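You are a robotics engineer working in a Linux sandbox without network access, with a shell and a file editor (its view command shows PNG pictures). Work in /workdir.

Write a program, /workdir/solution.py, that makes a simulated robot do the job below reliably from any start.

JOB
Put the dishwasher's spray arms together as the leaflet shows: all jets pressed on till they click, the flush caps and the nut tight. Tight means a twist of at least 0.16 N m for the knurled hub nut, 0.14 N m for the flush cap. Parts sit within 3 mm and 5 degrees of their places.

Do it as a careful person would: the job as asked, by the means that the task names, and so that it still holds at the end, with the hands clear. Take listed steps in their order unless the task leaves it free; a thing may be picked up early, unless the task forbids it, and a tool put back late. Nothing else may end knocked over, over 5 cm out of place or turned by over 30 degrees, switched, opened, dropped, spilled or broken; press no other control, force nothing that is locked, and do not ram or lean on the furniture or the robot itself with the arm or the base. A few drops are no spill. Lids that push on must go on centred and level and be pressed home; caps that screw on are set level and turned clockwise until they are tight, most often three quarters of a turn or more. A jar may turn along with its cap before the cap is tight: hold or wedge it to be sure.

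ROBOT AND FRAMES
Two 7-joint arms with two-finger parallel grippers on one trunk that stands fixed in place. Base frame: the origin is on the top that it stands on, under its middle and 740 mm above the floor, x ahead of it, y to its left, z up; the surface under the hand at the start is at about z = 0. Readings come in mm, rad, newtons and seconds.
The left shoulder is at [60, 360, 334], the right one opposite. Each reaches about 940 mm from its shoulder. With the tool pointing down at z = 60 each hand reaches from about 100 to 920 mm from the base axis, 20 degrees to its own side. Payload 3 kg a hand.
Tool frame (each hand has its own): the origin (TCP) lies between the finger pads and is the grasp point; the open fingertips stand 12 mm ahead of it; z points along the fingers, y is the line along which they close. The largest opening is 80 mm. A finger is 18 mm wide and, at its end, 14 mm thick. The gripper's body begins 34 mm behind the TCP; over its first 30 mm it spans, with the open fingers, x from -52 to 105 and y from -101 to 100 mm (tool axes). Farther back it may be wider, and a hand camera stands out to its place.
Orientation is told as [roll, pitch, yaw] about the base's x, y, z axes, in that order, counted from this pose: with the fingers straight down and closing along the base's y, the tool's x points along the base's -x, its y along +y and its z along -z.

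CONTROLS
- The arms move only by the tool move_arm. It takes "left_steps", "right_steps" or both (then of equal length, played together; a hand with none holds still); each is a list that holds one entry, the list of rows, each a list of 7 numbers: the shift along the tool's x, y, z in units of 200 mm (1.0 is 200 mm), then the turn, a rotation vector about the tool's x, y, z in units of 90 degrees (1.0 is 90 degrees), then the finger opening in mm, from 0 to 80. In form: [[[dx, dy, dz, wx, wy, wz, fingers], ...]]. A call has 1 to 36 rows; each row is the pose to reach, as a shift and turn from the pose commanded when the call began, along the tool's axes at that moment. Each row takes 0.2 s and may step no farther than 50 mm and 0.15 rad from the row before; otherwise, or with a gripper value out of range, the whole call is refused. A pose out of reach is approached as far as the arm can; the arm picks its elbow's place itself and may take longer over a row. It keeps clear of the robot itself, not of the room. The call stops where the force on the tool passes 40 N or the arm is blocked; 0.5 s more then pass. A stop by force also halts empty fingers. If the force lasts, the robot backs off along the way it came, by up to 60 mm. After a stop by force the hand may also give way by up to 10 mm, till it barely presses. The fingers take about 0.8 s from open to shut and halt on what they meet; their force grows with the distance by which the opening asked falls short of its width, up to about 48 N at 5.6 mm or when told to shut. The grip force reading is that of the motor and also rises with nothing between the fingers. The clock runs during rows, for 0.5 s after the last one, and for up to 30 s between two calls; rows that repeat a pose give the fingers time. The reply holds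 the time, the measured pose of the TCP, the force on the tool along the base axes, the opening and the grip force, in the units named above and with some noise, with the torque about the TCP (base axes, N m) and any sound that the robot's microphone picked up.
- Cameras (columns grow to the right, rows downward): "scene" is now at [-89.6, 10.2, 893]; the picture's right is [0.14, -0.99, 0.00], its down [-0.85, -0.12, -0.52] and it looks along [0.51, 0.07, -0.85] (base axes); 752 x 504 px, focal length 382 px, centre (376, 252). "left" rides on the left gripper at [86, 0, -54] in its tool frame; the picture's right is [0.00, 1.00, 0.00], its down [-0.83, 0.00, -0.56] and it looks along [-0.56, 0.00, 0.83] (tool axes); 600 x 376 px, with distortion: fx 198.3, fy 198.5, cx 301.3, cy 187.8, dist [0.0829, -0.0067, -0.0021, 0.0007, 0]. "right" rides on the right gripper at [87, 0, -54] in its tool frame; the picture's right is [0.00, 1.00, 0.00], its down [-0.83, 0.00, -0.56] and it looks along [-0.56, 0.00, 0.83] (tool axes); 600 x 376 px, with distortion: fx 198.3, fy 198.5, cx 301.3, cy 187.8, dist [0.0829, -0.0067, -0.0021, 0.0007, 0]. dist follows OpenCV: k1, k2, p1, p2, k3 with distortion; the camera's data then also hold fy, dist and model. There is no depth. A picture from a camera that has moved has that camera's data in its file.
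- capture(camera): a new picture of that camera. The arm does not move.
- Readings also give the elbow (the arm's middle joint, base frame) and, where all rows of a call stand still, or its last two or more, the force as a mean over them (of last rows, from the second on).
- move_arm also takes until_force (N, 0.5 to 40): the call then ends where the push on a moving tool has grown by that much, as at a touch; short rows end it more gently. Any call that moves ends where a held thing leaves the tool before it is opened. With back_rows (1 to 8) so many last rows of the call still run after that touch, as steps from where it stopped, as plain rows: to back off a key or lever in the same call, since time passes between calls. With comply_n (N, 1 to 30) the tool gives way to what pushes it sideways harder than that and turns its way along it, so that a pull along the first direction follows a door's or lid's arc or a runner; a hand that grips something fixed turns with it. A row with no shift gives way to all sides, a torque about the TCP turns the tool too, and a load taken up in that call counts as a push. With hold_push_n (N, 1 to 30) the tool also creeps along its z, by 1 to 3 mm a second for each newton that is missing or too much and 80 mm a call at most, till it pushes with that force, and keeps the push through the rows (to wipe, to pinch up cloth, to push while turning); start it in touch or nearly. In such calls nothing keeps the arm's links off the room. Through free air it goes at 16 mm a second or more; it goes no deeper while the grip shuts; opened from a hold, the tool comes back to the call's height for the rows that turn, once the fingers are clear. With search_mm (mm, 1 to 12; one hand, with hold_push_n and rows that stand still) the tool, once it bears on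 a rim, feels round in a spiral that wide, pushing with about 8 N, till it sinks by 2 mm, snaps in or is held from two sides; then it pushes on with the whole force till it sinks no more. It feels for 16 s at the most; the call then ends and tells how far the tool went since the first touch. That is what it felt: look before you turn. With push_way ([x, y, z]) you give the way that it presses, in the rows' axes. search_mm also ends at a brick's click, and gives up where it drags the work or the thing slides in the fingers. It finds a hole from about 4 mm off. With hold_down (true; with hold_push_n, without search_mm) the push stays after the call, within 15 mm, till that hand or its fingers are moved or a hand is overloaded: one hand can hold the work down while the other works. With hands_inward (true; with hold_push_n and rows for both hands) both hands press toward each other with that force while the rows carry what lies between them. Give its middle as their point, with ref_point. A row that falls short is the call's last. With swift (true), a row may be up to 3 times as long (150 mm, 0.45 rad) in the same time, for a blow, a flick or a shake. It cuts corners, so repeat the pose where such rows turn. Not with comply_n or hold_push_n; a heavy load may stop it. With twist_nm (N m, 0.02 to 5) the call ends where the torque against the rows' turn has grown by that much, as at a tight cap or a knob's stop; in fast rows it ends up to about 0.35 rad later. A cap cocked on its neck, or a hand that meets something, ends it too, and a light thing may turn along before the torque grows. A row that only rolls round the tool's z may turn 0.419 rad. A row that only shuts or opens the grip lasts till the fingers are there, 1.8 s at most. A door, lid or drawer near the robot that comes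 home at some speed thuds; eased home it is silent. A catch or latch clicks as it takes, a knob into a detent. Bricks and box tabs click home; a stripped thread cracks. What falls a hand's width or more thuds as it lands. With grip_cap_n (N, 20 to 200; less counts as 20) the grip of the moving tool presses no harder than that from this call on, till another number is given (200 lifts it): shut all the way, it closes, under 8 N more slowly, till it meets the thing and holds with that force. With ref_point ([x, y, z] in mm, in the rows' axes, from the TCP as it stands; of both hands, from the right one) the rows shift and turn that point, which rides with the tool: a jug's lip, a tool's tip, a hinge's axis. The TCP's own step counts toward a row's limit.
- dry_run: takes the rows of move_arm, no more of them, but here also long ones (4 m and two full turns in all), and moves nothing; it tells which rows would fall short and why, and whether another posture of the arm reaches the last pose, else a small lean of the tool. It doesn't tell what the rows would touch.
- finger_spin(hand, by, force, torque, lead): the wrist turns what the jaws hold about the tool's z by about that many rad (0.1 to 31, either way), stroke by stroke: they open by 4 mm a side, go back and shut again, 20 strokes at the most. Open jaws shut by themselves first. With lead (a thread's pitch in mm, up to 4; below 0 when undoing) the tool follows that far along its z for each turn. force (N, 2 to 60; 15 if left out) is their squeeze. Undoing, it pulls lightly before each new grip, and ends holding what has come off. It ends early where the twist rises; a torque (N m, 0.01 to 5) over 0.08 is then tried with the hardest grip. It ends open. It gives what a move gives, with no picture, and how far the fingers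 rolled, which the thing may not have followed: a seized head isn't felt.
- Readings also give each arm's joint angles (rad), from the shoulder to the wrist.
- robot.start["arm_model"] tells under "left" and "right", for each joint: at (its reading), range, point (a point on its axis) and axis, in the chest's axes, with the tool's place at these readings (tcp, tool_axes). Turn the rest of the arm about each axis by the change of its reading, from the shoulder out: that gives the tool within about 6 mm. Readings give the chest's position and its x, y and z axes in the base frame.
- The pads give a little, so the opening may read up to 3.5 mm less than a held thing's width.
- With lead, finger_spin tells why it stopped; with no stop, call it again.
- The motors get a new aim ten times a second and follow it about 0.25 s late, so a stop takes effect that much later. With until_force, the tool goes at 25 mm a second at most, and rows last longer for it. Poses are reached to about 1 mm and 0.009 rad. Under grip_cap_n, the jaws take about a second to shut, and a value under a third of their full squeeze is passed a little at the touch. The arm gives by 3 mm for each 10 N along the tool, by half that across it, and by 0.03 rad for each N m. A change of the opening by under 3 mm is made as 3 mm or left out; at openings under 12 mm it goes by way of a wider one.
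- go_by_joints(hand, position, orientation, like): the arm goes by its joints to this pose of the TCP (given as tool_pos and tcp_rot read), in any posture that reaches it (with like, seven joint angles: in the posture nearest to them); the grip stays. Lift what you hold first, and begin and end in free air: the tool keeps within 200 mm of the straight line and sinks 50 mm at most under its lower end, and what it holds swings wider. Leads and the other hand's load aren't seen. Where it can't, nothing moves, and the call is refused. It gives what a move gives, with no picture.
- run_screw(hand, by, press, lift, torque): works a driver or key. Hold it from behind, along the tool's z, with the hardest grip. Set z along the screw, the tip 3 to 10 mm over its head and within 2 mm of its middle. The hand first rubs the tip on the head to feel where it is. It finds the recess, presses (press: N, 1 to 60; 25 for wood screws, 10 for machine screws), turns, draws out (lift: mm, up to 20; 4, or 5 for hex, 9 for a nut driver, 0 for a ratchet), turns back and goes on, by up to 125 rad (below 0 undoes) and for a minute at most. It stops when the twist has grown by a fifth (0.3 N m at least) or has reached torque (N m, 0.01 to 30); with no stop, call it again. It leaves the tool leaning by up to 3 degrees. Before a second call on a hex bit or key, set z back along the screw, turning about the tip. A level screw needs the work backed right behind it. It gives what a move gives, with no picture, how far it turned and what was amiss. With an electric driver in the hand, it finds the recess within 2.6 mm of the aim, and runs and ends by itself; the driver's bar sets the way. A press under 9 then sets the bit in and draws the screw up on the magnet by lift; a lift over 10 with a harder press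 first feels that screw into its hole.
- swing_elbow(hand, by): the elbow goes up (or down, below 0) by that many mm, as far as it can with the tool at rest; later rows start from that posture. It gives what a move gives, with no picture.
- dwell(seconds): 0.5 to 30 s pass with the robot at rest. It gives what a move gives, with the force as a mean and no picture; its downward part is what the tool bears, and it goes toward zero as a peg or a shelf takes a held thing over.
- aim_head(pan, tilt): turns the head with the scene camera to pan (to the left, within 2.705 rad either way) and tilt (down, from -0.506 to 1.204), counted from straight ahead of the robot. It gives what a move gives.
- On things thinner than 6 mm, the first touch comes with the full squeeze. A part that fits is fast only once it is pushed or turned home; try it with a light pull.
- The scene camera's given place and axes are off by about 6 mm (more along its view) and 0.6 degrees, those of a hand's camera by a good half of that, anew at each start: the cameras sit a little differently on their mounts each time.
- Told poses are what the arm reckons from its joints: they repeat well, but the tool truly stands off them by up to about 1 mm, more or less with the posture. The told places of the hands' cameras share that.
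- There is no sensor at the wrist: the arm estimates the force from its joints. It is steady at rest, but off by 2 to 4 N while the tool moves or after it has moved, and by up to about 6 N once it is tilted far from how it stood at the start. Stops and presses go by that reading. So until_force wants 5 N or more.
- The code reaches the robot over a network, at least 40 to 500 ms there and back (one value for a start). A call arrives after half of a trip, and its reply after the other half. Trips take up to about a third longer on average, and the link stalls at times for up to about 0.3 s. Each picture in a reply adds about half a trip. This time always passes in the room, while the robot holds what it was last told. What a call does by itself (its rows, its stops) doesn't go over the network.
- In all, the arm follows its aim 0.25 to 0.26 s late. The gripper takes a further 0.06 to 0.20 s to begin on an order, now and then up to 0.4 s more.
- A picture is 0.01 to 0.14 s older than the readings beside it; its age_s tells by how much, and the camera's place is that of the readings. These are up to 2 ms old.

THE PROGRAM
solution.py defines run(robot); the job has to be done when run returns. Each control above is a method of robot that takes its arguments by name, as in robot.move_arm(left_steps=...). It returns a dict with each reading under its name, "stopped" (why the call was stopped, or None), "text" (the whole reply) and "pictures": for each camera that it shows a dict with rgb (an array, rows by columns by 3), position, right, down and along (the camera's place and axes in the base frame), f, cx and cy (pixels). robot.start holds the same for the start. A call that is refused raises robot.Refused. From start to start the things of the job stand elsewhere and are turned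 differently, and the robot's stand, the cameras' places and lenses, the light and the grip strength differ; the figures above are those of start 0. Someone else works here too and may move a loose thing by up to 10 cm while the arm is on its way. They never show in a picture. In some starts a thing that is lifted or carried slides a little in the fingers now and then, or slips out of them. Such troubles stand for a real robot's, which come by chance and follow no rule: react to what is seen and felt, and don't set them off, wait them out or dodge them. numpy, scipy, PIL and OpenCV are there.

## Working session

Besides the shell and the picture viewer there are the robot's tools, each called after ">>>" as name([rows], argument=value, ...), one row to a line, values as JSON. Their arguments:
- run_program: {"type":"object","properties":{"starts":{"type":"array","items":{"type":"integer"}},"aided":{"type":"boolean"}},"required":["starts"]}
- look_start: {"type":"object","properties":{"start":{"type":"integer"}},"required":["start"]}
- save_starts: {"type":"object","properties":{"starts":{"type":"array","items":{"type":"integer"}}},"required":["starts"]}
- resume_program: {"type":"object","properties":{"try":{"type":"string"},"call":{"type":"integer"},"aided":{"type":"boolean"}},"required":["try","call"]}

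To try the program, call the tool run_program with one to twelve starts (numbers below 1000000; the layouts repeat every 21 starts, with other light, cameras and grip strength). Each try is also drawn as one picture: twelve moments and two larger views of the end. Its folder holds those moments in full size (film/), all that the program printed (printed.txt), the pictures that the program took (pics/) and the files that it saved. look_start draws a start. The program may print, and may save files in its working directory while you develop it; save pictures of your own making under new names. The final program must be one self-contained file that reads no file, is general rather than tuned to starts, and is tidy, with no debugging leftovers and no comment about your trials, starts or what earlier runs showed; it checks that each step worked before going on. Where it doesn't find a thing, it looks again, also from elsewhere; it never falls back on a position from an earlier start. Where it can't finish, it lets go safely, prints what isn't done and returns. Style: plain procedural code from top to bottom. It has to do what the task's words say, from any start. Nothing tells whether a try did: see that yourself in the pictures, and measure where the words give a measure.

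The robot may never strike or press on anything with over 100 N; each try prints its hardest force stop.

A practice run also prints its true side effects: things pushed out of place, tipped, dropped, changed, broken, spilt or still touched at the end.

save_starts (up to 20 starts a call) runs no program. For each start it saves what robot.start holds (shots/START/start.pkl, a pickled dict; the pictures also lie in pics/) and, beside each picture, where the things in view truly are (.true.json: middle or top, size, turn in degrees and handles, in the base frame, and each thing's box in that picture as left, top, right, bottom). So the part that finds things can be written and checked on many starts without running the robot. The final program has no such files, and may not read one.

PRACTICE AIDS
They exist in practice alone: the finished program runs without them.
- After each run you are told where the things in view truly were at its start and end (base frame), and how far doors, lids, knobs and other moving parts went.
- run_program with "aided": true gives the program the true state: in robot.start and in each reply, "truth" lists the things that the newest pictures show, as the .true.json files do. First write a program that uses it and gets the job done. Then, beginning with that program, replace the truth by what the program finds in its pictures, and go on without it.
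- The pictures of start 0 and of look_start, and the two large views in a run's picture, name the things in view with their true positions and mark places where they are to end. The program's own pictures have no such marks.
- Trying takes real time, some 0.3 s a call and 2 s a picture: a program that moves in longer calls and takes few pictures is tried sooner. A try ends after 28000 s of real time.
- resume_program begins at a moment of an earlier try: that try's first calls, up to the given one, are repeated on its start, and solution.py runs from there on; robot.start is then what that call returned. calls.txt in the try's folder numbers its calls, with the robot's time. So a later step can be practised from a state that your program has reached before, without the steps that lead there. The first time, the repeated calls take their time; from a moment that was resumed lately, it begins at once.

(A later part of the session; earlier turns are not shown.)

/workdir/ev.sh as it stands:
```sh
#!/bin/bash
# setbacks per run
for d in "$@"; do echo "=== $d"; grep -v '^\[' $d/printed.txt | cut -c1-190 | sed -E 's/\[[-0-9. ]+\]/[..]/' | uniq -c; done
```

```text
[  866.2 #608] lower  right [427.55  10.52  60.4 ] [0. 0. 0.] -> 0.20 p=[427.7  10.9  60.6] F=[0.1, 2.2, 1.1] Tz=0.0 w=21.8 gf=0.0
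[  866.2 #608] feel_top  right [427.55  10.52  52.  ] 22 -> -3.80 p=[427.7  10.9  60.6] F=[0.1, 2.2, 1.1] Tz=0.0 w=21.8 gf=0.0
put on the washer: its top is -3.8 mm off the height it should have
[  929.0 #660] fit [463.9 -51.9   4.1] [-170.  166.] score 0.42
[  929.0 #660] fit [403.3 -42.8  25.8] [-2. 94.] score 0.2
[  929.0 #660] fit [440.1 -50.9  26.1] [-1. 79.] score 0.16
[  929.0 #660] examine  right washer [436.   -37.98  12.  ] -> (([463.89 -51.91   4.08],[0. 0. 1.])) TRUE [([463.0, -52.0, 2.0], 180)]
[  929.0 #660] recover  right washer -> None 
put on the washer: the washer is no longer where it was seen
put on the washer: the washer is no longer where it was seen
put on the washer: the washer is no longer where it was seen
put on the washer: the washer is no longer where it was seen
put on the washer: the washer is no longer where it was seen
put on the washer: the washer is no longer where it was seen
put on the washer: the washer is no longer where it was seen
put on the washer: the washer is no longer where it was seen
Not done: put on the washer; put on the hub nut; tighten the hub nut; press on the white jet at -72 mm; press on the white jet at 72 mm; press on the red jet at 124 mm; press on the red jet at -124 mm

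start 77: the program ran to its end; ended at 1566 s after 1042 calls; force stops 0; side effects: none; picture: runs/034_start77/film.png
truly, at the start (base frame, mm): wash arm middle [464.0, 110.0, 34.0], turned -87.0 degrees; hub seal middle [345.0, -273.0, 14.0], turned -90.0 degrees; rinse arm middle [457.0, -196.0, 15.0], turned -90.0 degrees; bearing washer middle [399.0, -273.0, 14.0], turned -90.0 degrees; knurled hub nut middle [457.0, -273.0, 11.0], turned -90.0 degrees; blue wash jet middle [330.0, 538.0, 13.0], turned -88.0 degrees; blue wash jet middle [327.0, 431.0, 13.0], turned 144.0 degrees; blue wash jet middle [387.0, 539.0, 13.0], turned -88.0 degrees; blue wash jet middle [580.0, 307.0, 9.0], turned 178.0 degrees; blue wash jet middle [445.0, 541.0, 13.0], turned -88.0 degrees; blue wash jet middle [444.0, 444.0, 13.0], turned 24.0 degrees; flush cap middle [517.0, -273.0, 11.0], turned -90.0 degrees; flush cap middle [575.0, -274.0, 11.0], turned -90.0 degrees; red rinse jet middle [502.0, 543.0, 13.0], turned -88.0 degrees; white rinse jet middle [365.0, 379.0, 9.0], turned -89.0 degrees; white rinse jet middle [560.0, 545.0, 13.0], turned -88.0 degrees
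truly, at the end (base frame, mm): wash arm middle [464.0, 111.0, 34.0], turned -87.0 degrees; hub seal middle [464.0, 110.0, 30.0], turned -135.0 degrees; rinse arm middle [466.0, 72.0, 39.0], turned -98.0 degrees; bearing washer middle [463.0, 111.0, 34.0], turned -91.0 degrees; knurled hub nut middle [464.0, 111.0, 59.0], turned 143.0 degrees; blue wash jet middle [460.0, 181.0, 29.0], turned -88.0 degrees; blue wash jet middle [458.0, 223.0, 29.0], turned 147.0 degrees; blue wash jet middle [467.0, 41.0, 29.0], turned -88.0 degrees; blue wash jet middle [456.0, 265.0, 29.0], turned 179.0 degrees; blue wash jet middle [469.0, -1.0, 29.0], turned -88.0 degrees; blue wash jet middle [471.0, -43.0, 29.0], turned 25.0 degrees; flush cap middle [474.0, -97.0, 27.0], turned -92.0 degrees; flush cap middle [453.0, 318.0, 27.0], turned -90.0 degrees; red rinse jet middle [506.0, 540.0, 13.0], turned -89.0 degrees; white rinse jet middle [365.0, 379.0, 9.0], turned -89.0 degrees; white rinse jet middle [563.0, 541.0, 13.0], turned -89.0 degrees
7, -0.7] Tz=0.05 w=43.7 gf=0.1
[ 1468.0 #979] fingers  right 0 -> None p=[463.4 110.6  70.7] F=[-1.7, -0.3, -0.8] Tz=0.11 w=32.9 gf=43.2
[ 1470.3 #982] twist_tight  right 0.08 -> True p=[463.3 110.5  70.7] F=[-2.7, -0.6, 0.4] Tz=0.68 w=32.6 gf=43.6
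[ 1471.3 #983] fingers  right 43.70 -> None p=[464.2 111.1  70.4] F=[0.2, 0.8, -1.4] Tz=0.03 w=43.6 gf=0.0
[ 1476.5 #986] fingers  left 46.30 -> None p=[453.6 318.   13.9] F=[-0.8, 0.2, 1.0] Tz=0.09 w=46.4 gf=0.0
[ 1481.2 #988] lower  right [464.28 110.53  84.4 ] [0. 0. 0.] -> 0.10 p=[464.4 110.8  84.5] F=[1.3, 1.1, -0.3] Tz=-0.03 w=22.5 gf=0.1
[ 1483.2 #989] lower  right [464.28 110.53  74.4 ] [0. 0. 0.] -> 4.70 p=[464.5 110.3  79.1] F=[0.2, 0.6, -0.8] Tz=0.17 w=22.5 gf=0.0
[ 1483.2 #989] feel_top  right [464.28 110.53  66.  ] 22 -> 0.70 p=[464.5 110.3  79.1] F=[0.2, 0.6, -0.8] Tz=0.17 w=22.5 gf=0.0
[ 1484.1 #990] ===== press on the white jet at -72 mm (cpu 160)
[ 1489.1 #993] locate_arm  left 0 -> ({..},{..}) arm=[463.4 110.2] 92.6
press on the white jet at -72 mm: the nipple is not where it should be
[ 1496.7 #998] locate_arm  left 0 -> ({..},{..}) arm=[463.5 110.1] 92.6
press on the white jet at -72 mm: the nipple is not where it should be
[ 1504.0 #1003] locate_arm  left 0 -> ({..},{..}) arm=[463.5 110. ] 92.6
press on the white jet at -72 mm: the nipple is not where it should be
[ 1511.4 #1008] locate_arm  left 0 -> ({..},{..}) arm=[463.6 110.3] 92.6
press on the white jet at -72 mm: the nipple is not where it should be
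[ 1519.0 #1013] locate_arm  left 0 -> ({..},{..}) arm=[463.4 110.3] 92.8
press on the white jet at -72 mm: the nipple is not where it should be
[ 1527.0 #1018] locate_arm  left 0 -> ({..},{..}) arm=[463.2 110.1] 92.6
press on the white jet at -72 mm: the nipple is not where it should be
[ 1535.8 #1023] locate_arm  left 0 -> ({..},{..}) arm=[463.3 110.2] 92.6
press on the white jet at -72 mm: the nipple is not where it should be
[ 1544.7 #1029] locate_arm  left 0 -> ({..},{..}) arm=[463.7 110.2] 92.6
press on the white jet at -72 mm: the nipple is not where it should be
[ 1552.7 #1034] locate_arm  left 0 -> ({..},{..}) arm=[463.2 110.3] 92.6
press on the white jet at -72 mm: the nipple is not where it should be
[ 1561.4 #1039] locate_arm  left 0 -> ({..},{..}) arm=[463.1 110.2] 92.6
press on the white jet at -72 mm: the nipple is not where it should be
Not done: press on the white jet at -72 mm; press on the white jet at 72 mm; press on the red jet at 124 mm; press on the red jet at -124 mm

start 78: the program ran to its end; ended at 2007 s after 1392 calls; force stops 0; side effects: none; picture: runs/034_start78/film.png
truly, at the start (base frame, mm): wash arm middle [447.0, 17.0, 34.0], turned -95.0 degrees; hub seal middle [328.0, -360.0, 14.0], turned -90.0 degrees; rinse arm middle [440.0, -283.0, 15.0], turned -90.0 degrees; bearing washer middle [382.0, -360.0, 14.0], turned -90.0 degrees; knurled hub nut middle [440.0, -360.0, 11.0], turned -90.0 degrees; blue wash jet middle [325.0, 410.0, 13.0], turned -90.0 degrees; blue wash jet middle [440.0, 278.0, 9.0], turned 170.0 degrees; blue wash jet middle [382.0, 410.0, 13.0], turned -90.0 degrees; blue wash jet middle [421.0, 356.0, 13.0], turned -69.0 degrees; blue wash jet middle [440.0, 410.0, 13.0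], turned -90.0 degrees; blue wash jet middle [574.0, 230.0, 9.0], turned 60.0 degrees; flush cap middle [500.0, -360.0, 11.0], turned -90.0 degrees; flush cap middle [558.0, -360.0, 11.0], turned -90.0 degrees; red rinse jet middle [497.0, 410.0, 13.0], turned -90.0 degrees; white rinse jet middle [532.0, 279.0, 9.0], turned -16.0 degrees; white rinse jet middle [555.0, 410.0, 13.0], turned -90.0 degrees
truly, at the end (base frame, mm): 
0.579, -0.206, -0.977, 2.855, -0.398, 0.438, -0.024] -> [0.115, -0.141, -0.449, 2.866, -0.152, 0.408, -0.19] [399.5, -463.3, 129.8]
put on the washer: no loose washer is to be seen
[ 1790.7 #1252] fit [423.3 -32.4  27.6] [-1. 90.] score 0.23
[ 1790.7 #1252] fit [459.2 -43.   21.3] [-11.  71.] score 0.17
[ 1790.7 #1252] fit [476.2   3.7  49.6] [16. 66.] score 0.17
[ 1790.7 #1252] examine  right washer [457.   -30.93  12.  ] -> () TRUE []
[ 1808.1 #1258] fit [ 310.  -124.8    2.2] [-81. 173.] score 0.51
[ 1808.1 #1258] fit [ 338.7 -166.    64.2] [-85.  37.] score 0.05
[ 1808.1 #1258] fit [302.5 -91.   67.1] [180. 103.] score 0.07
[ 1808.1 #1258] examine  right washer [ 310.5  -125.43   12.  ] -> (([ 310.01 -124.81    2.23],[0. 0. 1.])) TRUE []
[ 1808.1 #1258] recover  right washer -> None 
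[ 1847.2 #1281] SWING right [0.733, -0.255, -1.148, 2.841, -0.536, 0.461, 0.077] -> [0.546, -0.192, -0.927, 2.854, -0.372, 0.428, -0.038] [402.3, -461.8, 130.0]
[ 1861.4 #1288] SWING right [0.74, 0.276, -0.913, 2.456, 0.421, 0.553, -0.515] -> [0.538, 0.22, -0.724, 2.464, 0.29, 0.529, -0.422] [528.2, -463.8, 130.8]
[ 1866.0 #1291] JOINTS right [0.318, -0.574, -0.661, 2.848, -0.476, 0.824, 0.07] -> [-0.305, -0.476, 0.033, 2.869, 0.024, 0.749, -0.298] [385.3, -452.2, 220.2] None
put on the washer: no loose washer is to be seen
[ 1951.2 #1362] fit [423.9 -35.1  28. ] [-2. 95.] score 0.23
[ 1951.2 #1362] fit [470.3  -1.4  50. ] [-92. 137.] score 0.14
[ 1951.2 #1362] fit [458.  -44.   23.2] [-9. 68.] score 0.18
[ 1951.2 #1362] examine  right washer [457.   -27.93  12.  ] -> () TRUE []
[ 1968.6 #1368] fit [ 309.7 -124.8    2.4] [-87. 173.] score 0.49
[ 1968.6 #1368] fit [301.1 -91.5  65. ] [-34.  67.] score 0.07
[ 1968.6 #1368] fit [ 334.8 -158.8   69.4] [-87.  35.] score 0.06
[ 1968.6 #1368] examine  right washer [ 312.   -125.43   12.  ] -> (([ 309.66 -124.76    2.42],[0. 0. 1.])) TRUE []
[ 1968.6 #1368] recover  right washer -> None 
[ 1986.3 #1378] closer washer [ 311.26 -124.54    0.  ] tri [ 310.44 -124.73    1.39] 0.15
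[ 1990.5 #1379] lower  right [ 311.26 -124.54   24.4 ] [0. 0. 0.] -> 0.60 p=[ 311.4 -123.9   25. ] F=[0.7, 1.7, 0.0] Tz=0.08 w=36.7 gf=0.0
put on the washer: the washer is no longer where it was seen
put on the washer: the washer is no longer where it was seen
Not done: put on the washer; put on the hub nut; tighten the hub nut; press on the white jet at -72 mm; press on the white jet at 72 mm; press on the red jet at 124 mm; press on the red jet at -124 mm

start 79: the program ran to its end; ended at 3086 s after 1698 calls; force stops 11, the hardest at 76 N; side effects: none; picture: runs/034_start79/film.png
truly, at the start (base frame, mm): wash arm middle [457.0, 16.0, 34.0], turned -90.0 degrees; hub seal middle [360.0, -371.0, 14.0], turned -90.0 degrees; rinse arm middle [472.0, -294.0, 15.0], turned -90.0 degrees; bearing washer middle [414.0, -371.0, 14.0], turned -90.0 degrees; knurled hub nut middle [472.0, -371.0, 11.0], turned -90.0 degrees; blue wash jet middle [352.0, 430.0, 13.0], turned -83.0 degrees; blue wash jet middle [531.0, 151.0, 9.0], turned -10.0 degrees; blue wash jet middle [409.0, 437.0, 13.0], turned -83.0 degrees; blue wash jet middle [386.0, 353.0, 13.0], turned -83.0 degrees; blue wash jet middle [466.0, 445.0, 13.0], turned -83.0 degrees; blue wash jet middle [432.0, 280.0, 9.0], turned -70.0 degrees; flush cap middle [532.0, -372.0, 11.0], turned -90.0 degrees; flush cap middle [590.0, -372.0, 11.0], turned -90.0 degrees; red rinse jet middle [523.0, 452.0, 13.0], turned -83.0 degrees; white rinse jet middle [593.0, 220.0, 9.0], turned 15.0 degrees; white rinse jet middle [580.0, 459.0, 13.0], turned -83.0 degrees
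truly, at the end (base frame, mm): wash arm middle [195.0, -121.0, 34.0], turned -91.0 degrees; rinse arm middle [194.0, -121.0, 43.0], turned -91.0 degrees; knurled hub nut middle [195.0, -121.0, 59.0], turned 122.0 degrees; blue wash jet middle [196.0, -51.0, 29.0], turned -84.0 degrees; blue wash jet middle [198.0, 33.0, 29.0], turned -12.0 degrees; blue wash jet middle [194.0, -191.0, 29.0], turned -84.0 degrees; blue wash jet middle [192.0, -275.0, 29.0], turned -83.0 degrees; blue wash jet middle [197.0, -9.0, 29.0], turned -84.0 degrees; blue wash jet middle [193.0, -233.0, 29.0], turned -71.0 degrees; flush cap middle [191.0, -329.0, 27.0], turned -92.0 degrees; flush cap middle [199.0, 87.0, 27.0], turned -92.0 degrees; white rinse jet middle [122.0, -119.0, 56.0], turned 14.0 degrees; white rinse jet middle [501.0, 174.0, 9.0], turned 154.0 degrees; red rinse jet middle [576.0, 176.0, 9.0], turned 119.0 degrees; grey jet tray middle [470.0, 410.0, 6.0], turned -83.0 degrees; salad spinner lid middle [595.0, -755.0, 255.0], turned to -0.0 degrees (shut 0.0, open 105.0)
truly, parts that move: burger press plunger slides from 0 (shut) to 85 (open) mm: -0 at the start, -0 to 0.3 on the way, -0 at the end; salad spinner lid turns from 0 (shut) to 105 (open) degrees: -0 at the start, -0 to -0 on the way, -0 at the end
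#1670] locate_arm  left 0 -> ({..},{..}) arm=[ 195.  -120.8] 88.5
[ 3042.4 #1674] EVENT {'stopped': 'stopped in row 3 (right hand): the force on the tool passed its limit at 44 N (the readings are from after the stop); the commanded pose is now the measured one'} [360.7, -591.9, 189.1] [1.3, 4.0, 3.5] 26.0
press on the white jet at 72 mm: the right hand did not get to [ 290. -601.  130.]: stopped in row 3 (right hand): the force on the tool passed its limit at 44 N (the readings are from after the stop); the commanded pose is now the measured one
[ 3047.1 #1677] locate_arm  left 0 -> ({..},{..}) arm=[ 195.  -121.1] 88.5
[ 3056.3 #1681] EVENT {'stopped': 'stopped in row 3 (right hand): the force on the tool passed its limit at 46 N (the readings are from after the stop); the commanded pose is now the measured one'} [360.2, -591.0, 188.6] [5.2, 1.3, 3.0] 26.0
press on the white jet at 72 mm: the right hand did not get to [ 290. -601.  130.]: stopped in row 3 (right hand): the force on the tool passed its limit at 46 N (the readings are from after the stop); the commanded pose is now the measured one
[ 3061.2 #1684] locate_arm  left 0 -> ({..},{..}) arm=[ 195.2 -120.8] 88.5
[ 3063.2 #1685] SWING left [0.447, 0.382, 0.801, 2.377, -0.532, 0.559, 1.677] -> [0.572, 0.335, 0.682, 2.388, -0.424, 0.529, 1.6] [194.6, -120.5, 111.1]
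[ 3070.3 #1689] EVENT {'stopped': 'stopped in row 3 (right hand): the force on the tool passed its limit at 58 N (the readings are from after the stop); the commanded pose is now the measured one'} [357.8, -591.5, 183.6] [3.9, 1.1, 3.5] 26.0
press on the white jet at 72 mm: the right hand did not get to [ 290. -601.  130.]: stopped in row 3 (right hand): the force on the tool passed its limit at 58 N (the readings are from after the stop); the commanded pose is now the measured one
[ 3075.4 #1692] locate_arm  left 0 -> ({..},{..}) arm=[ 194.7 -121. ] 88.5
[ 3083.6 #1696] EVENT {'stopped': 'stopped in row 3 (right hand): the force on the tool passed its limit at 76 N (the readings are from after the stop); the commanded pose is now the measured one'} [357.7, -592.6, 186.9] [4.5, -0.1, 4.1] 26.0
press on the white jet at 72 mm: the right hand did not get to [ 290. -601.  130.]: stopped in row 3 (right hand): the force on the tool passed its limit at 76 N (the readings are from after the stop); the commanded pose is now the measured one
Not done: press on the white jet at 72 mm; press on the red jet at 124 mm; press on the red jet at -124 mm

start 80: the program ran to its end; ended at 2911 s after 1760 calls; force stops 5, the hardest at 47 N; side effects: none; picture: runs/034_start80/film.png
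truly, at the start (base frame, mm): wash arm middle [492.0, 114.0, 34.0], turned -89.0 degrees; hub seal middle [344.0, -257.0, 14.0], turned -93.0 degrees; rinse arm middle [460.0, -186.0, 15.0], turned -93.0 degrees; bearing washer middle [398.0, -260.0, 14.0], turned -93.0 degrees; knurled hub nut middle [456.0, -263.0, 11.0], turned -93.0 degrees; blue wash jet middle [321.0, 536.0, 13.0], turned -92.0 degrees; blue wash jet middle [540.0, 455.0, 13.0], turned -126.0 degrees; blue wash jet middle [378.0, 533.0, 13.0], turned -92.0 degrees; blue wash jet middle [356.0, 374.0, 9.0], turned 176.0 degrees; blue wash jet middle [436.0, 531.0, 13.0], turned -92.0 degrees; blue wash jet middle [496.0, 452.0, 13.0], turned 80.0 degrees; flush cap middle [516.0, -267.0, 11.0], turned -93.0 degrees; flush cap middle [574.0, -270.0, 11.0], turned -93.0 degrees; red rinse jet middle [493.0, 529.0, 13.0], turned -92.0 degrees; white rinse jet middle [589.0, 260.0, 9.0], turned -91.0 degrees; white rinse jet middle [550.0, 527.0, 13.0], turned -92.0 degrees
truly, at the end (base frame, mm): wash arm middle [234.0, -28.0, 34.0], turned -90.0 degrees; rinse arm middle [233.0, -28.0, 43.0], turned -90.0 degrees; knurled hub nut middle [234.0, -28.0, 59.0], turned -94.0 degrees; blue wash jet middle [234.0, 126.0, 29.0], turned -95.0 degrees; blue wash jet middle [234.0, 42.0, 29.0], turned -126.0 degrees; blue wash jet middle [233.0, -182.0, 29.0], turned -94.0 degrees; blue wash jet middle [234.0, 84.0, 29.0], turned 174.0 degrees; blue wash jet middle [233.0, -140.0, 29.0], turned -93.0 degrees; blue wash jet middle [234.0, -98.0, 29.0], turned 77.0 degrees; flush cap middle [233.0, -236.0, 27.0], turned -95.0 degrees; flush cap middle [234.0, 180.0, 27.0], turned -118.0 degrees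; red rinse jet middle [493.0, 529.0, 13.0], turned -92.0 degrees; white rinse jet middle [537.0, 163.0, 9.0], turned -95.0 degrees; white rinse jet middle [161.0, -28.0, 56.0], turned -92.0 degrees; red rinse jet middle [566.0, 307.0, 9.0], turned 19.0 degrees; burger press plunger middle [310.0, -620.0, 302.0], slid to -0.0 (shut 0.0, open 85.0)
truly, parts that move: burger press plunger slides from 0 (shut) to 85 (open) mm: -0 at the start, -0 to 0.1 on the way, -0 at the end
 the measured one'} [312.5, -471.5, 151.8] [2.9, 2.1, -0.4] 26.1
press on the white jet at 72 mm: the right hand did not get to [ 290. -508.  130.]: stopped in row 6 (right hand): the force on the tool passed its limit at 40 N (the readings are from after the stop); the commanded pose is now the measured one
[ 2887.3 #1744] EVENT {'stopped': 'stopped in row 3 (right hand): the force on the tool passed its limit at 47 N (the readings are from after the stop); the commanded pose is now the measured one'} [323.0, -471.1, 158.8] [2.9, 4.0, -1.4] 26.1
while clearing the hands: the right hand did not get to [ 385. -498.  220.]: stopped in row 3 (right hand): the force on the tool passed its limit at 47 N (the readings are from after the stop); the commanded pose is now the measured one
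[ 2888.4 #1745] EVENT {'stopped': 'stopped in row 3 (right hand): the force on the tool passed its limit at 40 N (the readings are from after the stop); the commanded pose is now the measured one'} [334.4, -472.5, 167.4] [2.5, 4.3, -0.9] 26.1
while clearing the hands: the right hand did not get to [ 385. -498.  220.]: stopped in row 3 (right hand): the force on the tool passed its limit at 40 N (the readings are from after the stop); the commanded pose is now the measured one
[ 2893.1 #1748] locate_arm  left 0 -> ({..},{..}) arm=[235.  -28.3] 89.7
[ 2899.3 #1752] EVENT {'stopped': 'stopped in row 3 (right hand): the force on the tool passed its limit at 46 N (the readings are from after the stop); the commanded pose is now the measured one'} [360.8, -498.9, 191.2] [6.3, 3.7, -0.2] 26.1
press on the white jet at 72 mm: the right hand did not get to [ 290. -508.  130.]: stopped in row 3 (right hand): the force on the tool passed its limit at 46 N (the readings are from after the stop); the commanded pose is now the measured one
[ 2904.0 #1755] locate_arm  left 0 -> ({..},{..}) arm=[235.1 -28.5] 89.7
[ 2910.4 #1759] EVENT {'stopped': 'stopped in row 3 (right hand): the force on the tool passed its limit at 46 N (the readings are from after the stop); the commanded pose is now the measured one'} [362.7, -499.4, 193.4] [6.7, 3.7, 2.4] 26.1
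press on the white jet at 72 mm: the right hand did not get to [ 290. -509.  130.]: stopped in row 3 (right hand): the force on the tool passed its limit at 46 N (the readings are from after the stop); the commanded pose is now the measured one
Not done: press on the white jet at 72 mm; press on the red jet at 124 mm; press on the red jet at -124 mm

start 81: the program ran to its end; ended at 2511 s after 1439 calls; force stops 0; side effects: none; picture: runs/034_start81/film.png
truly, at the start (base frame, mm): wash arm middle [462.0, 121.0, 34.0], turned -95.0 degrees; hub seal middle [343.0, -269.0, 14.0], turned -91.0 degrees; rinse arm middle [456.0, -194.0, 15.0], turned -91.0 degrees; bearing washer middle [397.0, -270.0, 14.0], turned -91.0 degrees; knurled hub nut middle [455.0, -271.0, 11.0], turned -91.0 degrees; blue wash jet middle [353.0, 527.0, 13.0], turned -94.0 degrees; blue wash jet middle [467.0, 420.0, 13.0], turned 102.0 degrees; blue wash jet middle [410.0, 523.0, 13.0], turned -94.0 degrees; blue wash jet middle [341.0, 423.0, 13.0], turned -101.0 degrees; blue wash jet middle [467.0, 518.0, 13.0], turned -94.0 degrees; blue wash jet middle [563.0, 334.0, 9.0], turned 56.0 degrees; flush cap middle [515.0, -272.0, 11.0], turned -91.0 degrees; flush cap middle [573.0, -273.0, 11.0], turned -91.0 degrees; red rinse jet middle [525.0, 514.0, 13.0], turned -94.0 degrees; white rinse jet middle [392.0, 436.0, 13.0], turned -7.0 degrees; white rinse jet middle [582.0, 510.0, 13.0], turned -94.0 degrees
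truly, at the end (base frame, mm): wash arm middle [448.0, -9.0, 34.0], turned -90.0 degrees; rinse arm middle [448.0, -9.0, 43.0], turned 91.0 degrees; bearing washer middle [448.0, -9.0, 50.0], turned -87.0 degrees; knurled hub nut middle [448.0, -9.0, 59.0], turned -87.0 degrees; blue wash jet middle [448.0, -121.0, 29.0], turned -86.0 degrees; blue wash jet middle [448.0, 61.0, 29.0], turned 106.0 degrees; blue wash jet middle [447.0, -163.0, 29.0], turned -90.0 degrees; blue wash jet middle [448.0, 145.0, 29.0], turned -96.0 degrees; blue wash jet middle [448.0, -79.0, 29.0], turned -90.0 degrees; blue wash jet middle [448.0, 103.0, 29.0], turned 61.0 degrees; flush cap middle [447.0, -217.0, 27.0], turned -86.0 degrees; flush cap middle [449.0, 199.0, 27.0], turned -98.0 degrees; red rinse jet middle [524.0, 515.0, 13.0], turned -94.0 degrees; white rinse jet middle [376.0, -10.0, 56.0], turned -40.0 degrees; white rinse jet middle [533.0, 361.0, 9.0], turned -97.0 degrees; red rinse jet middle [535.0, 443.0, 13.0], turned 161.0 degrees
03, 2.683, -0.003, 0.712, -0.637] [383.8, 600.1, 219.8] None
[ 2428.7 #1396] locate_arm  left 0 -> ({..},{-154: '[447.09  59.99  37.  ]', -112: '[447.42 101.97  37.  ]', -70: '[447.59 144.06  37.  ]'}) arm=[448. 214.] 89.7
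press on the white jet at 72 mm: the nipple is not where it should be
[ 2440.9 #1403] locate_arm  left 0 -> ({..},{-154: '[447.3   59.71  37.  ]', -112: '[447.58 101.9   37.  ]', -70: '[447.97 144.02  37.  ]'}) arm=[448.5 213.9] 89.5
press on the white jet at 72 mm: the nipple is not where it should be
[ 2451.2 #1408] locate_arm  left 0 -> ({..},{-154: '[446.84  60.01  37.  ]', -112: '[447.16 102.11  37.  ]', -70: '[447.43 144.16  37.  ]'}) arm=[447.9 214.1] 89.6
press on the white jet at 72 mm: the nipple is not where it should be
[ 2461.0 #1413] locate_arm  left 0 -> ({..},{-154: '[447.53  59.36  37.  ]', -112: '[447.8  101.64  37.  ]', -70: '[448.06 143.85  37.  ]'}) arm=[448.5 213.6] 89.6
[ 2462.6 #1414] SWING left [-0.497, 0.124, 0.81, 2.677, -0.26, 0.386, 0.55] -> [-0.497, 0.126, 0.808, 2.676, -0.26, 0.386, 0.548] [448.8, 214.2, 108.7]
press on the white jet at 72 mm: the nipple is not where it should be
[ 2470.9 #1419] locate_arm  left 0 -> ({..},{-154: '[447.21  59.65  37.  ]', -112: '[447.49 101.74  37.  ]', -70: '[447.8  143.92  37.  ]'}) arm=[448.3 213.8] 89.6
[ 2472.4 #1420] SWING left [-0.604, 0.143, 0.909, 2.672, -0.304, 0.398, 0.581] -> [-0.606, 0.143, 0.909, 2.674, -0.304, 0.394, 0.578] [447.9, 213.8, 108.4]
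press on the white jet at 72 mm: the nipple is not where it should be
[ 2475.2 #1423] SWING left [-0.538, 0.281, 0.805, 2.436, -0.398, 0.55, 0.59] -> [-0.274, 0.223, 0.559, 2.449, -0.243, 0.517, 0.482] [520.7, 212.3, 124.6]
[ 2482.8 #1426] locate_arm  left 0 -> ({..},{-154: '[446.98  59.99  37.  ]', -112: '[447.27 102.08  37.  ]', -70: '[447.57 144.19  37.  ]'}) arm=[448.1 214.1] 89.6
press on the white jet at 72 mm: the nipple is not where it should be
[ 2493.1 #1431] locate_arm  left 0 -> ({..},{-154: '[446.9   60.06  37.  ]', -112: '[447.19 102.19  37.  ]', -70: '[447.54 144.22  37.  ]'}) arm=[448.1 214.2] 89.6
press on the white jet at 72 mm: the nipple is not where it should be
[ 2504.1 #1436] locate_arm  left 0 -> ({..},{-154: '[447.01  59.73  37.  ]', -112: '[447.34 101.96  37.  ]', -70: '[447.62 144.09  37.  ]'}) arm=[448.1 213.9] 89.6
press on the white jet at 72 mm: the nipple is not where it should be
Not done: press on the white jet at 72 mm; press on the red jet at 124 mm; press on the red jet at -124 mm

start 82: the program ran to its end; ended at 1046 s after 714 calls; force stops 1, the hardest at 40 N; side effects: none; picture: runs/034_start82/film.png
truly, at the start (base frame, mm): wash arm middle [425.0, -75.0, 34.0], turned -95.0 degrees; hub seal middle [359.0, -468.0, 14.0], turned -90.0 degrees; rinse arm middle [471.0, -391.0, 15.0], turned -90.0 degrees; bearing washer middle [413.0, -468.0, 14.0], turned -90.0 degrees; knurled hub nut middle [471.0, -468.0, 11.0], turned -90.0 degrees; blue wash jet middle [319.0, 359.0, 13.0], turned -93.0 degrees; blue wash jet middle [459.0, 255.0, 13.0], turned -105.0 degrees; blue wash jet middle [376.0, 355.0, 13.0], turned -93.0 degrees; blue wash jet middle [536.0, 255.0, 13.0], turned 96.0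 degrees; blue wash jet middle [433.0, 352.0, 13.0], turned -93.0 degrees; blue wash jet middle [536.0, 123.0, 9.0], turned -89.0 degrees; flush cap middle [531.0, -468.0, 11.0], turned -90.0 degrees; flush cap middle [589.0, -468.0, 11.0], turned -90.0 degrees; red rinse jet middle [491.0, 349.0, 13.0], turned -93.0 degrees; white rinse jet middle [568.0, 75.0, 9.0], turned -143.0 degrees; white rinse jet middle [548.0, 345.0, 13.0], turned -93.0 degrees
truly, at the end (base frame, mm): wash arm middle [423.0, -73.0, 34.0], turned -95.0 degrees; hub seal middle [423.0, -73.0, 30.0], turned -89.0 degrees; rinse arm middle [423.0, -73.0, 43.0], turned -95.0 degrees; bearing washer middle [449.0, -281.0, 2.0], turned 65.0 degrees; knurled hub nut middle [471.0, -468.0, 11.0], turned -90.0 degrees; blue wash jet middle [437.0, 80.0, 29.0], turned -93.0 degrees; blue wash jet middle [409.0, -227.0, 29.0], turned -104.0 degrees; blue wash jet middle [433.0, 38.0, 29.0], turned -93.0 degrees; blue wash jet middle [412.0, -185.0, 29.0], turned 97.0 degrees; blue wash jet middle [429.0, -3.0, 29.0], turned -93.0 degrees; blue wash jet middle [416.0, -143.0, 29.0], turned -89.0 degrees; flush cap middle [404.0, -280.0, 27.0], turned -91.0 degrees; flush cap middle [442.0, 134.0, 27.0], turned -90.0 degrees; red rinse jet middle [490.0, 351.0, 13.0], turned -93.0 degrees; white rinse jet middle [568.0, 75.0, 9.0], turned -143.0 degrees; white rinse jet middle [548.0, 349.0, 13.0], turned -93.0 degrees
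05  60.4 ] [0. 0. 0.] -> 0.00 p=[422.5 -73.4  60.4] F=[0.0, 1.9, 1.0] Tz=0.1 w=22.0 gf=0.0
[  741.6 #512] feel_top  right [422.43 -73.05  52.  ] 22 -> -4.00 p=[422.5 -73.4  60.4] F=[0.0, 1.9, 1.0] Tz=0.1 w=22.0 gf=0.0
put on the washer: its top is -4.0 mm off the height it should have
[  808.3 #564] fit [ 397.3 -126.2   23.6] [-3. 88.] score 0.2
[  808.3 #564] fit [ 432.3 -132.    23.5] [-9. 63.] score 0.15
[  808.3 #564] fit [ 400.7 -144.4   64.6] [ 3. 94.] score 0.15
[  808.3 #564] examine  right washer [ 431.5  -121.55   12.  ] -> () TRUE []
[  826.2 #570] fit [421.  -22.5  37.8] [ 89. 122.] score 0.17
[  826.2 #570] fit [446.5 -14.3  12.9] [ 4. 63.] score 0.1
[  826.2 #570] fit [423.6  12.7  40.9] [133. 111.] score 0.27
[  826.2 #570] examine  right washer [439.   -19.05  12.  ] -> () TRUE []
[  843.4 #576] fit [449.1  36.4  13.8] [-0. 62.] score 0.14
[  843.4 #576] fit [423.9  16.9  40.4] [130. 119.] score 0.27
[  843.4 #576] fit [426.4  54.4  40.4] [143. 109.] score 0.27
[  843.4 #576] examine  right washer [440.5   24.45  12.  ] -> () TRUE []
[  858.8 #579] JOINTS right [0.227, -0.478, -0.789, 2.747, -0.466, 0.799, -0.161] -> [-0.515, -0.356, 0.009, 2.77, 0.009, 0.724, -0.51] [386.1, -541.0, 220.6] None
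[  867.7 #585] fit [433.  109.5  42. ] [-64. 160.] score 0.27
[  867.7 #585] fit [418.4 106.3  65.8] [-143.  115.] score 0.2
[  867.7 #585] examine  left washer [424.   140.95  12.  ] -> () TRUE []
[  884.3 #592] fit [ 448.1 -281.5    3.7] [-158.  168.] score 0.47
[  884.3 #592] fit [ 412.7 -276.6   62.9] [139. 109.] score 0.25
[  884.3 #592] fit [ 409.9 -253.5   41.8] [165. 110.] score 0.22
[  884.3 #592] examine  right washer [ 448.   -287.05   12.  ] -> (([ 448.06 -281.53    3.67],[0. 0. 1.])) TRUE [([449.0, -281.0, 2.0], 0)]
[  884.3 #592] recover  right washer -> None 
put on the washer: the washer is no longer where it was seen
put on the washer: the washer is no longer where it was seen
put on the washer: the washer is no longer where it was seen
put on the washer: the washer is no longer where it was seen
put on the washer: the washer is no longer where it was seen
put on the washer: the washer is no longer where it was seen
put on the washer: the washer is no longer where it was seen
put on the washer: the washer is no longer where it was seen
Not done: put on the washer; put on the hub nut; tighten the hub nut; press on the white jet at -72 mm; press on the white jet at 72 mm; press on the red jet at 124 mm; press on the red jet at -124 mm

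start 84: the program ran to its end; ended at 1326 s after 951 calls; force stops 0; side effects: none; picture: runs/034_start84/film.png
truly, at the start (base frame, mm): wash arm middle [482.0, 114.0, 34.0], turned -88.0 degrees; hub seal middle [365.0, -265.0, 14.0], turned -89.0 degrees; rinse arm middle [476.0, -186.0, 15.0], turned -89.0 degrees; bearing washer middle [419.0, -264.0, 14.0], turned -89.0 degrees; knurled hub nut middle [477.0, -263.0, 11.0], turned -89.0 degrees; blue wash jet middle [338.0, 523.0, 13.0], turned -88.0 degrees; blue wash jet middle [350.0, 369.0, 9.0], turned 54.0 degrees; blue wash jet middle [396.0, 525.0, 13.0], turned -88.0 degrees; blue wash jet middle [502.0, 450.0, 13.0], turned 107.0 degrees; blue wash jet middle [453.0, 527.0, 13.0], turned -88.0 degrees; blue wash jet middle [519.0, 371.0, 9.0], turned -4.0 degrees; flush cap middle [537.0, -263.0, 11.0], turned -89.0 degrees; flush cap middle [595.0, -262.0, 11.0], turned -89.0 degrees; red rinse jet middle [510.0, 529.0, 13.0], turned -88.0 degrees; white rinse jet middle [584.0, 314.0, 9.0], turned 49.0 degrees; white rinse jet middle [568.0, 531.0, 13.0], turned -88.0 degrees
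truly, at the end (base frame, mm): wash arm middle [478.0, 111.0, 34.0], turned -89.0 degrees; rinse arm middle [478.0, 111.0, 43.0], turned -88.0 degrees; bearing washer middle [478.0, 111.0, 50.0], turned -88.0 degrees; knurled hub nut middle [478.0, 111.0, 59.0], turned -89.0 degrees; blue wash jet middle [476.0, 223.0, 29.0], turned -83.0 degrees; blue wash jet middle [475.0, 265.0, 29.0], turned 53.0 degrees; blue wash jet middle [477.0, 181.0, 29.0], turned -86.0 degrees; blue wash jet middle [481.0, -1.0, 29.0], turned 106.0 degrees; blue wash jet middle [480.0, 41.0, 29.0], turned -88.0 degrees; blue wash jet middle [482.0, -43.0, 29.0], turned -5.0 degrees; flush cap middle [483.0, -97.0, 27.0], turned -89.0 degrees; flush cap middle [474.0, 319.0, 27.0], turned -80.0 degrees; red rinse jet middle [354.0, 106.0, 56.0], turned -88.0 degrees; white rinse jet middle [549.0, 113.0, 56.0], turned 49.0 degrees; white rinse jet middle [406.0, 108.0, 56.0], turned -87.0 degrees; red rinse jet middle [601.0, 115.0, 56.0], turned 53.0 degrees
truly, parts that move: salad spinner lid turns from 0 (shut) to 105 (open) degrees: -0 at the start, -0 to -0 on the way, -0 at the end; salad spinner basket turns from 0 (shut) to 360 (open) degrees: -0 at the start, -0 to -0 on the way, -0 at the end; salad spinner crank turns from 0 (shut) to 360 (open) degrees: -0 at the start, -0 to -0 on the way, -0 at the end
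 1249.0 #886] EVENT {'heard': 'snap'} [605.6, 114.5, 63.9] [-9.4, 1.2, 29.6] 17.2
[ 1249.8 #887] press  left {'left': '1.00', 'right': '0.98'} -> True p=[604.4 116.5  64.4] F=[1.0, -0.9, -1.4] Tz=0.18 w=17.2 gf=45.7
[ 1251.3 #888] fingers  left 25.20 -> None p=[604.3 116.3  65.3] F=[-0.7, 0.1, -0.4] Tz=0.17 w=25.2 gf=0.1
[ 1256.7 #892] locate_arm  left 0 -> ({..},{..}) arm=[480.5 112.4] 91.2
[ 1258.4 #894] ===== press on the red jet at -124 mm (cpu 60)
[ 1261.7 #897] locate_arm  left 0 -> ({..},{..}) arm=[480.3 111.8] 91.2
[ 1277.9 #915] closer red jet [511.21 530.45   4.  ] tri [510.82 530.53   4.63] 0.2
[ 1281.0 #916] lower  left [511.21 530.45  41.4 ] [0. 0. 0.] -> 0.10 p=[511.4 530.8  41.5] F=[-2.7, 0.1, -1.1] Tz=-0.03 w=25.2 gf=0.1
[ 1281.8 #918] closer red jet [511.21 530.45   4.  ] tri [510.83 530.57   4.75] 0.2
[ 1283.9 #919] lower  left [511.21 530.45  20.9 ] [0. 0. 0.] -> -0.20 p=[511.2 530.1  20.7] F=[-1.1, 0.1, -0.4] Tz=-0.06 w=25.2 gf=0.0
[ 1284.9 #920] fingers  left 0 -> None p=[511.2 530.1  20.8] F=[-1.1, -0.1, -0.3] Tz=-0.06 w=17.2 gf=46.1
[ 1284.9 #920] grasp  left red jet [511.21 530.45   4.  ] [511.21 530.45  20.9 ] [0. 0. 0.] -> True 
[ 1289.2 #923] HELD red rinse jet true-assumed [-1.8 -1.2 -0.1] tilt 0
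[ 1289.2 #923] locate_arm  left 0 -> ({..},{..}) arm=[479.4 112. ] 91.3
[ 1290.9 #925] HELD red rinse jet true-assumed [-1.  -0.8 -0.2] tilt 0
[ 1290.9 #925] check_load {..} left -> None 
[ 1298.2 #928] lower  right [608.78 123.76  81.91] [0.   0.2  0.45] -> 0.29 p=[608.9 123.4  82.2] F=[0.9, 1.2, 1.3] Tz=0.33 w=0.0 gf=35.3
[ 1301.2 #929] lower  left [355.51 107.25  74.8 ] [0. 0. 0.] -> 0.60 p=[355.7 106.7  75.4] F=[0.2, 0.1, -0.4] Tz=0.11 w=17.2 gf=46.1
[ 1304.4 #934] HELD red rinse jet true-assumed [-1.7 -1.3  0.2] tilt 0
[ 1306.1 #935] lower  left [355.51 107.25  65.8 ] [0. 0. 0.] -> -0.20 p=[355.7 106.9  65.6] F=[-1.1, -1.0, -1.0] Tz=0.18 w=17.2 gf=46.1
[ 1309.2 #939] EVENT {'heard': 'snap'} [355.7, 107.0, 63.1] [-5.2, 4.7, 18.1] 17.2
[ 1310.0 #940] press  left {'left': '1.00', 'right': '0.98'} -> True p=[355.4 106.9  65.1] F=[2.3, 0.7, -1.3] Tz=0.27 w=17.2 gf=45.4
[ 1311.0 #941] fingers  left 25.20 -> None p=[355.3 106.8  65.2] F=[-1.2, -0.1, -0.8] Tz=0.22 w=25.2 gf=0.1
[ 1316.2 #945] locate_arm  left 0 -> ({..},{..}) arm=[479.6 111.5] 91.4
[ 1323.9 #950] JOINTS left [0.017, -0.354, -0.646, 2.702, -0.316, 0.745, -0.358] -> [-0.606, -0.291, 0.009, 2.712, 0.005, 0.716, -0.597] [385.0, 581.4, 220.2] None
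The spray arms are assembled.
```

```bash
cd /workdir; ./ev.sh runs/034_* | cut -c1-150; grep -h INJECT runs/034_*/printed.txt | wc -l
```

```text
=== runs/034_start70
      1 press on the blue jet at -70 mm: the blue jet is no longer where it was seen
      1 press on the blue jet at 70 mm: the grip missed the blue jet
      1 put on the hub seal: the hub seal slipped out of the fingers
      1 put on the hub seal: its top is -4.0 mm off the height it should have
      1 put on the hub seal: the fingers find no room beside the hub seal
      1 put on the hub seal: the hub seal does not come to stand upright
      1 press on the white jet at -72 mm: the white jet slipped out of the fingers
      1 press on the white jet at -72 mm: the white jet does not come to stand upright
      1 press on the white jet at -72 mm: the white jet slipped out of the fingers
      7 press on the white jet at -72 mm: the nipple is not where it should be
      1 Not done: press on the white jet at -72 mm; press on the white jet at 72 mm; press on the red jet at 124 mm; press on the red jet at -124 mm
=== runs/034_start73
      1 press on the blue jet at 154 mm: the grip missed the blue jet
      1 put on the rinse arm: the rinse arm slipped out of the fingers
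      1 put on the washer: the washer slipped out of the fingers
      1 put on the washer: its top is -3.9 mm off the height it should have
      1 put on the washer: the grip missed the washer
      7 put on the washer: no loose washer is to be seen
      1 Not done: put on the washer; put on the hub nut; tighten the hub nut; press on the white jet at -72 mm; press on the white jet at 72 mm; press
=== runs/034_start74
      1 press on the blue jet at -154 mm: the blue jet is no longer where it was seen
      1 press on the blue jet at -70 mm: the blue jet slipped out of the fingers
      1 press on the blue jet at 112 mm: the grip missed the blue jet
      1 press on the blue jet at 112 mm: the blue jet slipped out of the fingers
      1 press on the blue jet at 112 mm: the grip missed the blue jet
      1 press on the blue jet at 154 mm: the blue jet slipped out of the fingers
      1 put on the rinse arm: the rinse arm slipped out of the fingers
      1 put on the rinse arm: its top is -5.1 mm off the height it should have
      1 put on the washer: the washer slipped out of the fingers
      1 press on the white jet at -72 mm: the white jet slipped out of the fingers
      1 press on the white jet at -72 mm: the fingers shut on no white jet
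      1 press on the red jet at 124 mm: the red jet slipped out of the fingers
      1 The spray arms are assembled.
=== runs/034_start75
      1 press on the blue jet at -112 mm: the blue jet is no longer where it was seen
      1 put on the hub seal: the hub seal slipped out of the fingers
      1 put on the hub seal: its top is -4.1 mm off the height it should have
      1 put on the hub seal: something is in the way over the hub seal
      1 put on the hub seal: the fingers find no room beside the hub seal
      1 put on the hub seal: no loose hub seal is to be seen
      3 put on the hub seal: the fingers find no room beside the hub seal
      1 put on the hub seal: no loose hub seal is to be seen
      1 put on the hub seal: something is in the way over the hub seal
      1 Not done: put on the hub seal; put on the rinse arm; put on the washer; put on the hub nut; tighten the hub nut; press on the white jet at -72
=== runs/034_start76
      1 press on the blue jet at 70 mm: the grip missed the blue jet
      1 press on the blue jet at 112 mm: the blue jet slipped out of the fingers
      1 put on the washer: the washer slipped out of the fingers
      1 put on the washer: its top is -3.8 mm off the height it should have
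      8 put on the washer: the washer is no longer where it was seen
      1 Not done: put on the washer; put on the hub nut; tighten the hub nut; press on the white jet at -72 mm; press on the white jet at 72 mm; press
=== runs/034_start77
      1 put on the hub seal: the hub seal slipped out of the fingers
      1 put on the rinse arm: the rinse arm slipped out of the fingers
      1 put on the hub nut: the hub nut slipped out of the fingers
      1 put on the hub nut: its top is -3.8 mm off the height it should have
     10 press on the white jet at -72 mm: the nipple is not where it should be
      1 Not done: press on the white jet at -72 mm; press on the white jet at 72 mm; press on the red jet at 124 mm; press on the red jet at -124 mm
=== runs/034_start78
      1 press on the blue jet at 112 mm: the grip missed the blue jet
      1 put on the left flush cap: the flush cap slipped out of the fingers
      1 put on the washer: the washer slipped out of the fingers
      1 put on the washer: its top is -4.0 mm off the height it should have
      2 put on the washer: no loose washer is to be seen
      1 put on the washer: the washer is no longer where it was seen
      3 put on the washer: no loose washer is to be seen
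      2 put on the washer: the washer is no longer where it was seen
      1 Not done: put on the washer; put on the hub nut; tighten the hub nut; press on the white jet at -72 mm; press on the white jet at 72 mm; press
=== runs/034_start79
      1 put on the hub seal: the hub seal slipped out of the fingers
      1 put on the hub seal: its top is -3.6 mm off the height it should have
      4 put on the hub seal: the hub seal is no longer where it was seen
      1 put on the hub seal: something is in the way over the hub seal
      1 put on the hub seal: the hub seal is no longer where it was seen
      1 put on the hub nut: the hub nut slipped out of the fingers
      1 press on the white jet at -72 mm: the white jet slipped out of the fingers
      1 press on the white jet at 72 mm: no loose white jet is to be seen
      1 press on the white jet at 72 mm: the grip missed the fallen white jet
      1 press on the white jet at 72 mm: the right hand did not get to [..]: stopped in row 6 (right hand): the force on the tool passed its limit at 
      2 while clearing the hands: the right hand did not get to [..]: stopped in row 3 (right hand): the force on the tool passed its limit at 40 N (t
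      1 press on the white jet at 72 mm: the right hand did not get to [..]: stopped in row 3 (right hand): the force on the tool passed its limit at 
      1 press on the white jet at 72 mm: the right hand did not get to [..]: stopped in row 3 (right hand): the force on the tool passed its limit at 
      1 press on the white jet at 72 mm: the right hand did not get to [..]: stopped in row 3 (right hand): the force on the tool passed its limit at 
      1 press on the white jet at 72 mm: the right hand did not get to [..]: stopped in row 3 (right hand): the force on the tool passed its limit at 
      1 press on the white jet at 72 mm: the right hand did not get to [..]: stopped in row 3 (right hand): the force on the tool passed its limit at 
      1 press on the white jet at 72 mm: the right hand did not get to [..]: stopped in row 3 (right hand): the force on the tool passed its limit at 
      1 press on the white jet at 72 mm: the right hand did not get to [..]: stopped in row 3 (right hand): the force on the tool passed its limit at 
      1 Not done: press on the white jet at 72 mm; press on the red jet at 124 mm; press on the red jet at -124 mm
=== runs/034_start80
      1 press on the blue jet at 154 mm: the blue jet slipped out of the fingers
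      1 press on the white jet at 72 mm: the white jet slipped out of the fingers
      1 press on the white jet at 72 mm: something is in the way over the white jet
      1 press on the white jet at 72 mm: no loose white jet is to be seen
      1 press on the white jet at 72 mm: the fingers shut on no white jet
      2 press on the white jet at 72 mm: no loose white jet is to be seen
      1 press on the white jet at 72 mm: the white jet does not come to stand upright
      1 press on the white jet at 72 mm: the right hand did not get to [..]: stopped in row 6 (right hand): the force on the tool passed its limit at 
      1 while clearing the hands: the right hand did not get to [..]: stopped in row 3 (right hand): the force on the tool passed its limit at 47 N (t
      1 while clearing the hands: the right hand did not get to [..]: stopped in row 3 (right hand): the force on the tool passed its limit at 40 N (t
      2 press on the white jet at 72 mm: the right hand did not get to [..]: stopped in row 3 (right hand): the force on the tool passed its limit at 
      1 Not done: press on the white jet at 72 mm; press on the red jet at 124 mm; press on the red jet at -124 mm
=== runs/034_start81
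      1 press on the blue jet at -112 mm: the blue jet is no longer where it was seen
      1 put on the hub seal: the hub seal slipped out of the fingers
      1 put on the rinse arm: the rinse arm slipped out of the fingers
      1 put on the rinse arm: its top is -3.9 mm off the height it should have
      1 press on the white jet at -72 mm: the white jet slipped out of the fingers
      1 press on the white jet at -72 mm: the white jet does not come to stand upright
      1 press on the white jet at 72 mm: the white jet slipped out of the fingers
      1 press on the white jet at 72 mm: the white jet does not come to stand upright
      8 press on the white jet at 72 mm: the nipple is not where it should be
      1 Not done: press on the white jet at 72 mm; press on the red jet at 124 mm; press on the red jet at -124 mm
=== runs/034_start82
      1 put on the washer: the washer slipped out of the fingers
      1 put on the washer: its top is -4.0 mm off the height it should have
      8 put on the washer: the washer is no longer where it was seen
      1 Not done: put on the washer; put on the hub nut; tighten the hub nut; press on the white jet at -72 mm; press on the white jet at 72 mm; press
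=== runs/034_start84
      1 press on the blue jet at -154 mm: the blue jet slipped out of the fingers
      1 The spray arms are assembled.
27
```

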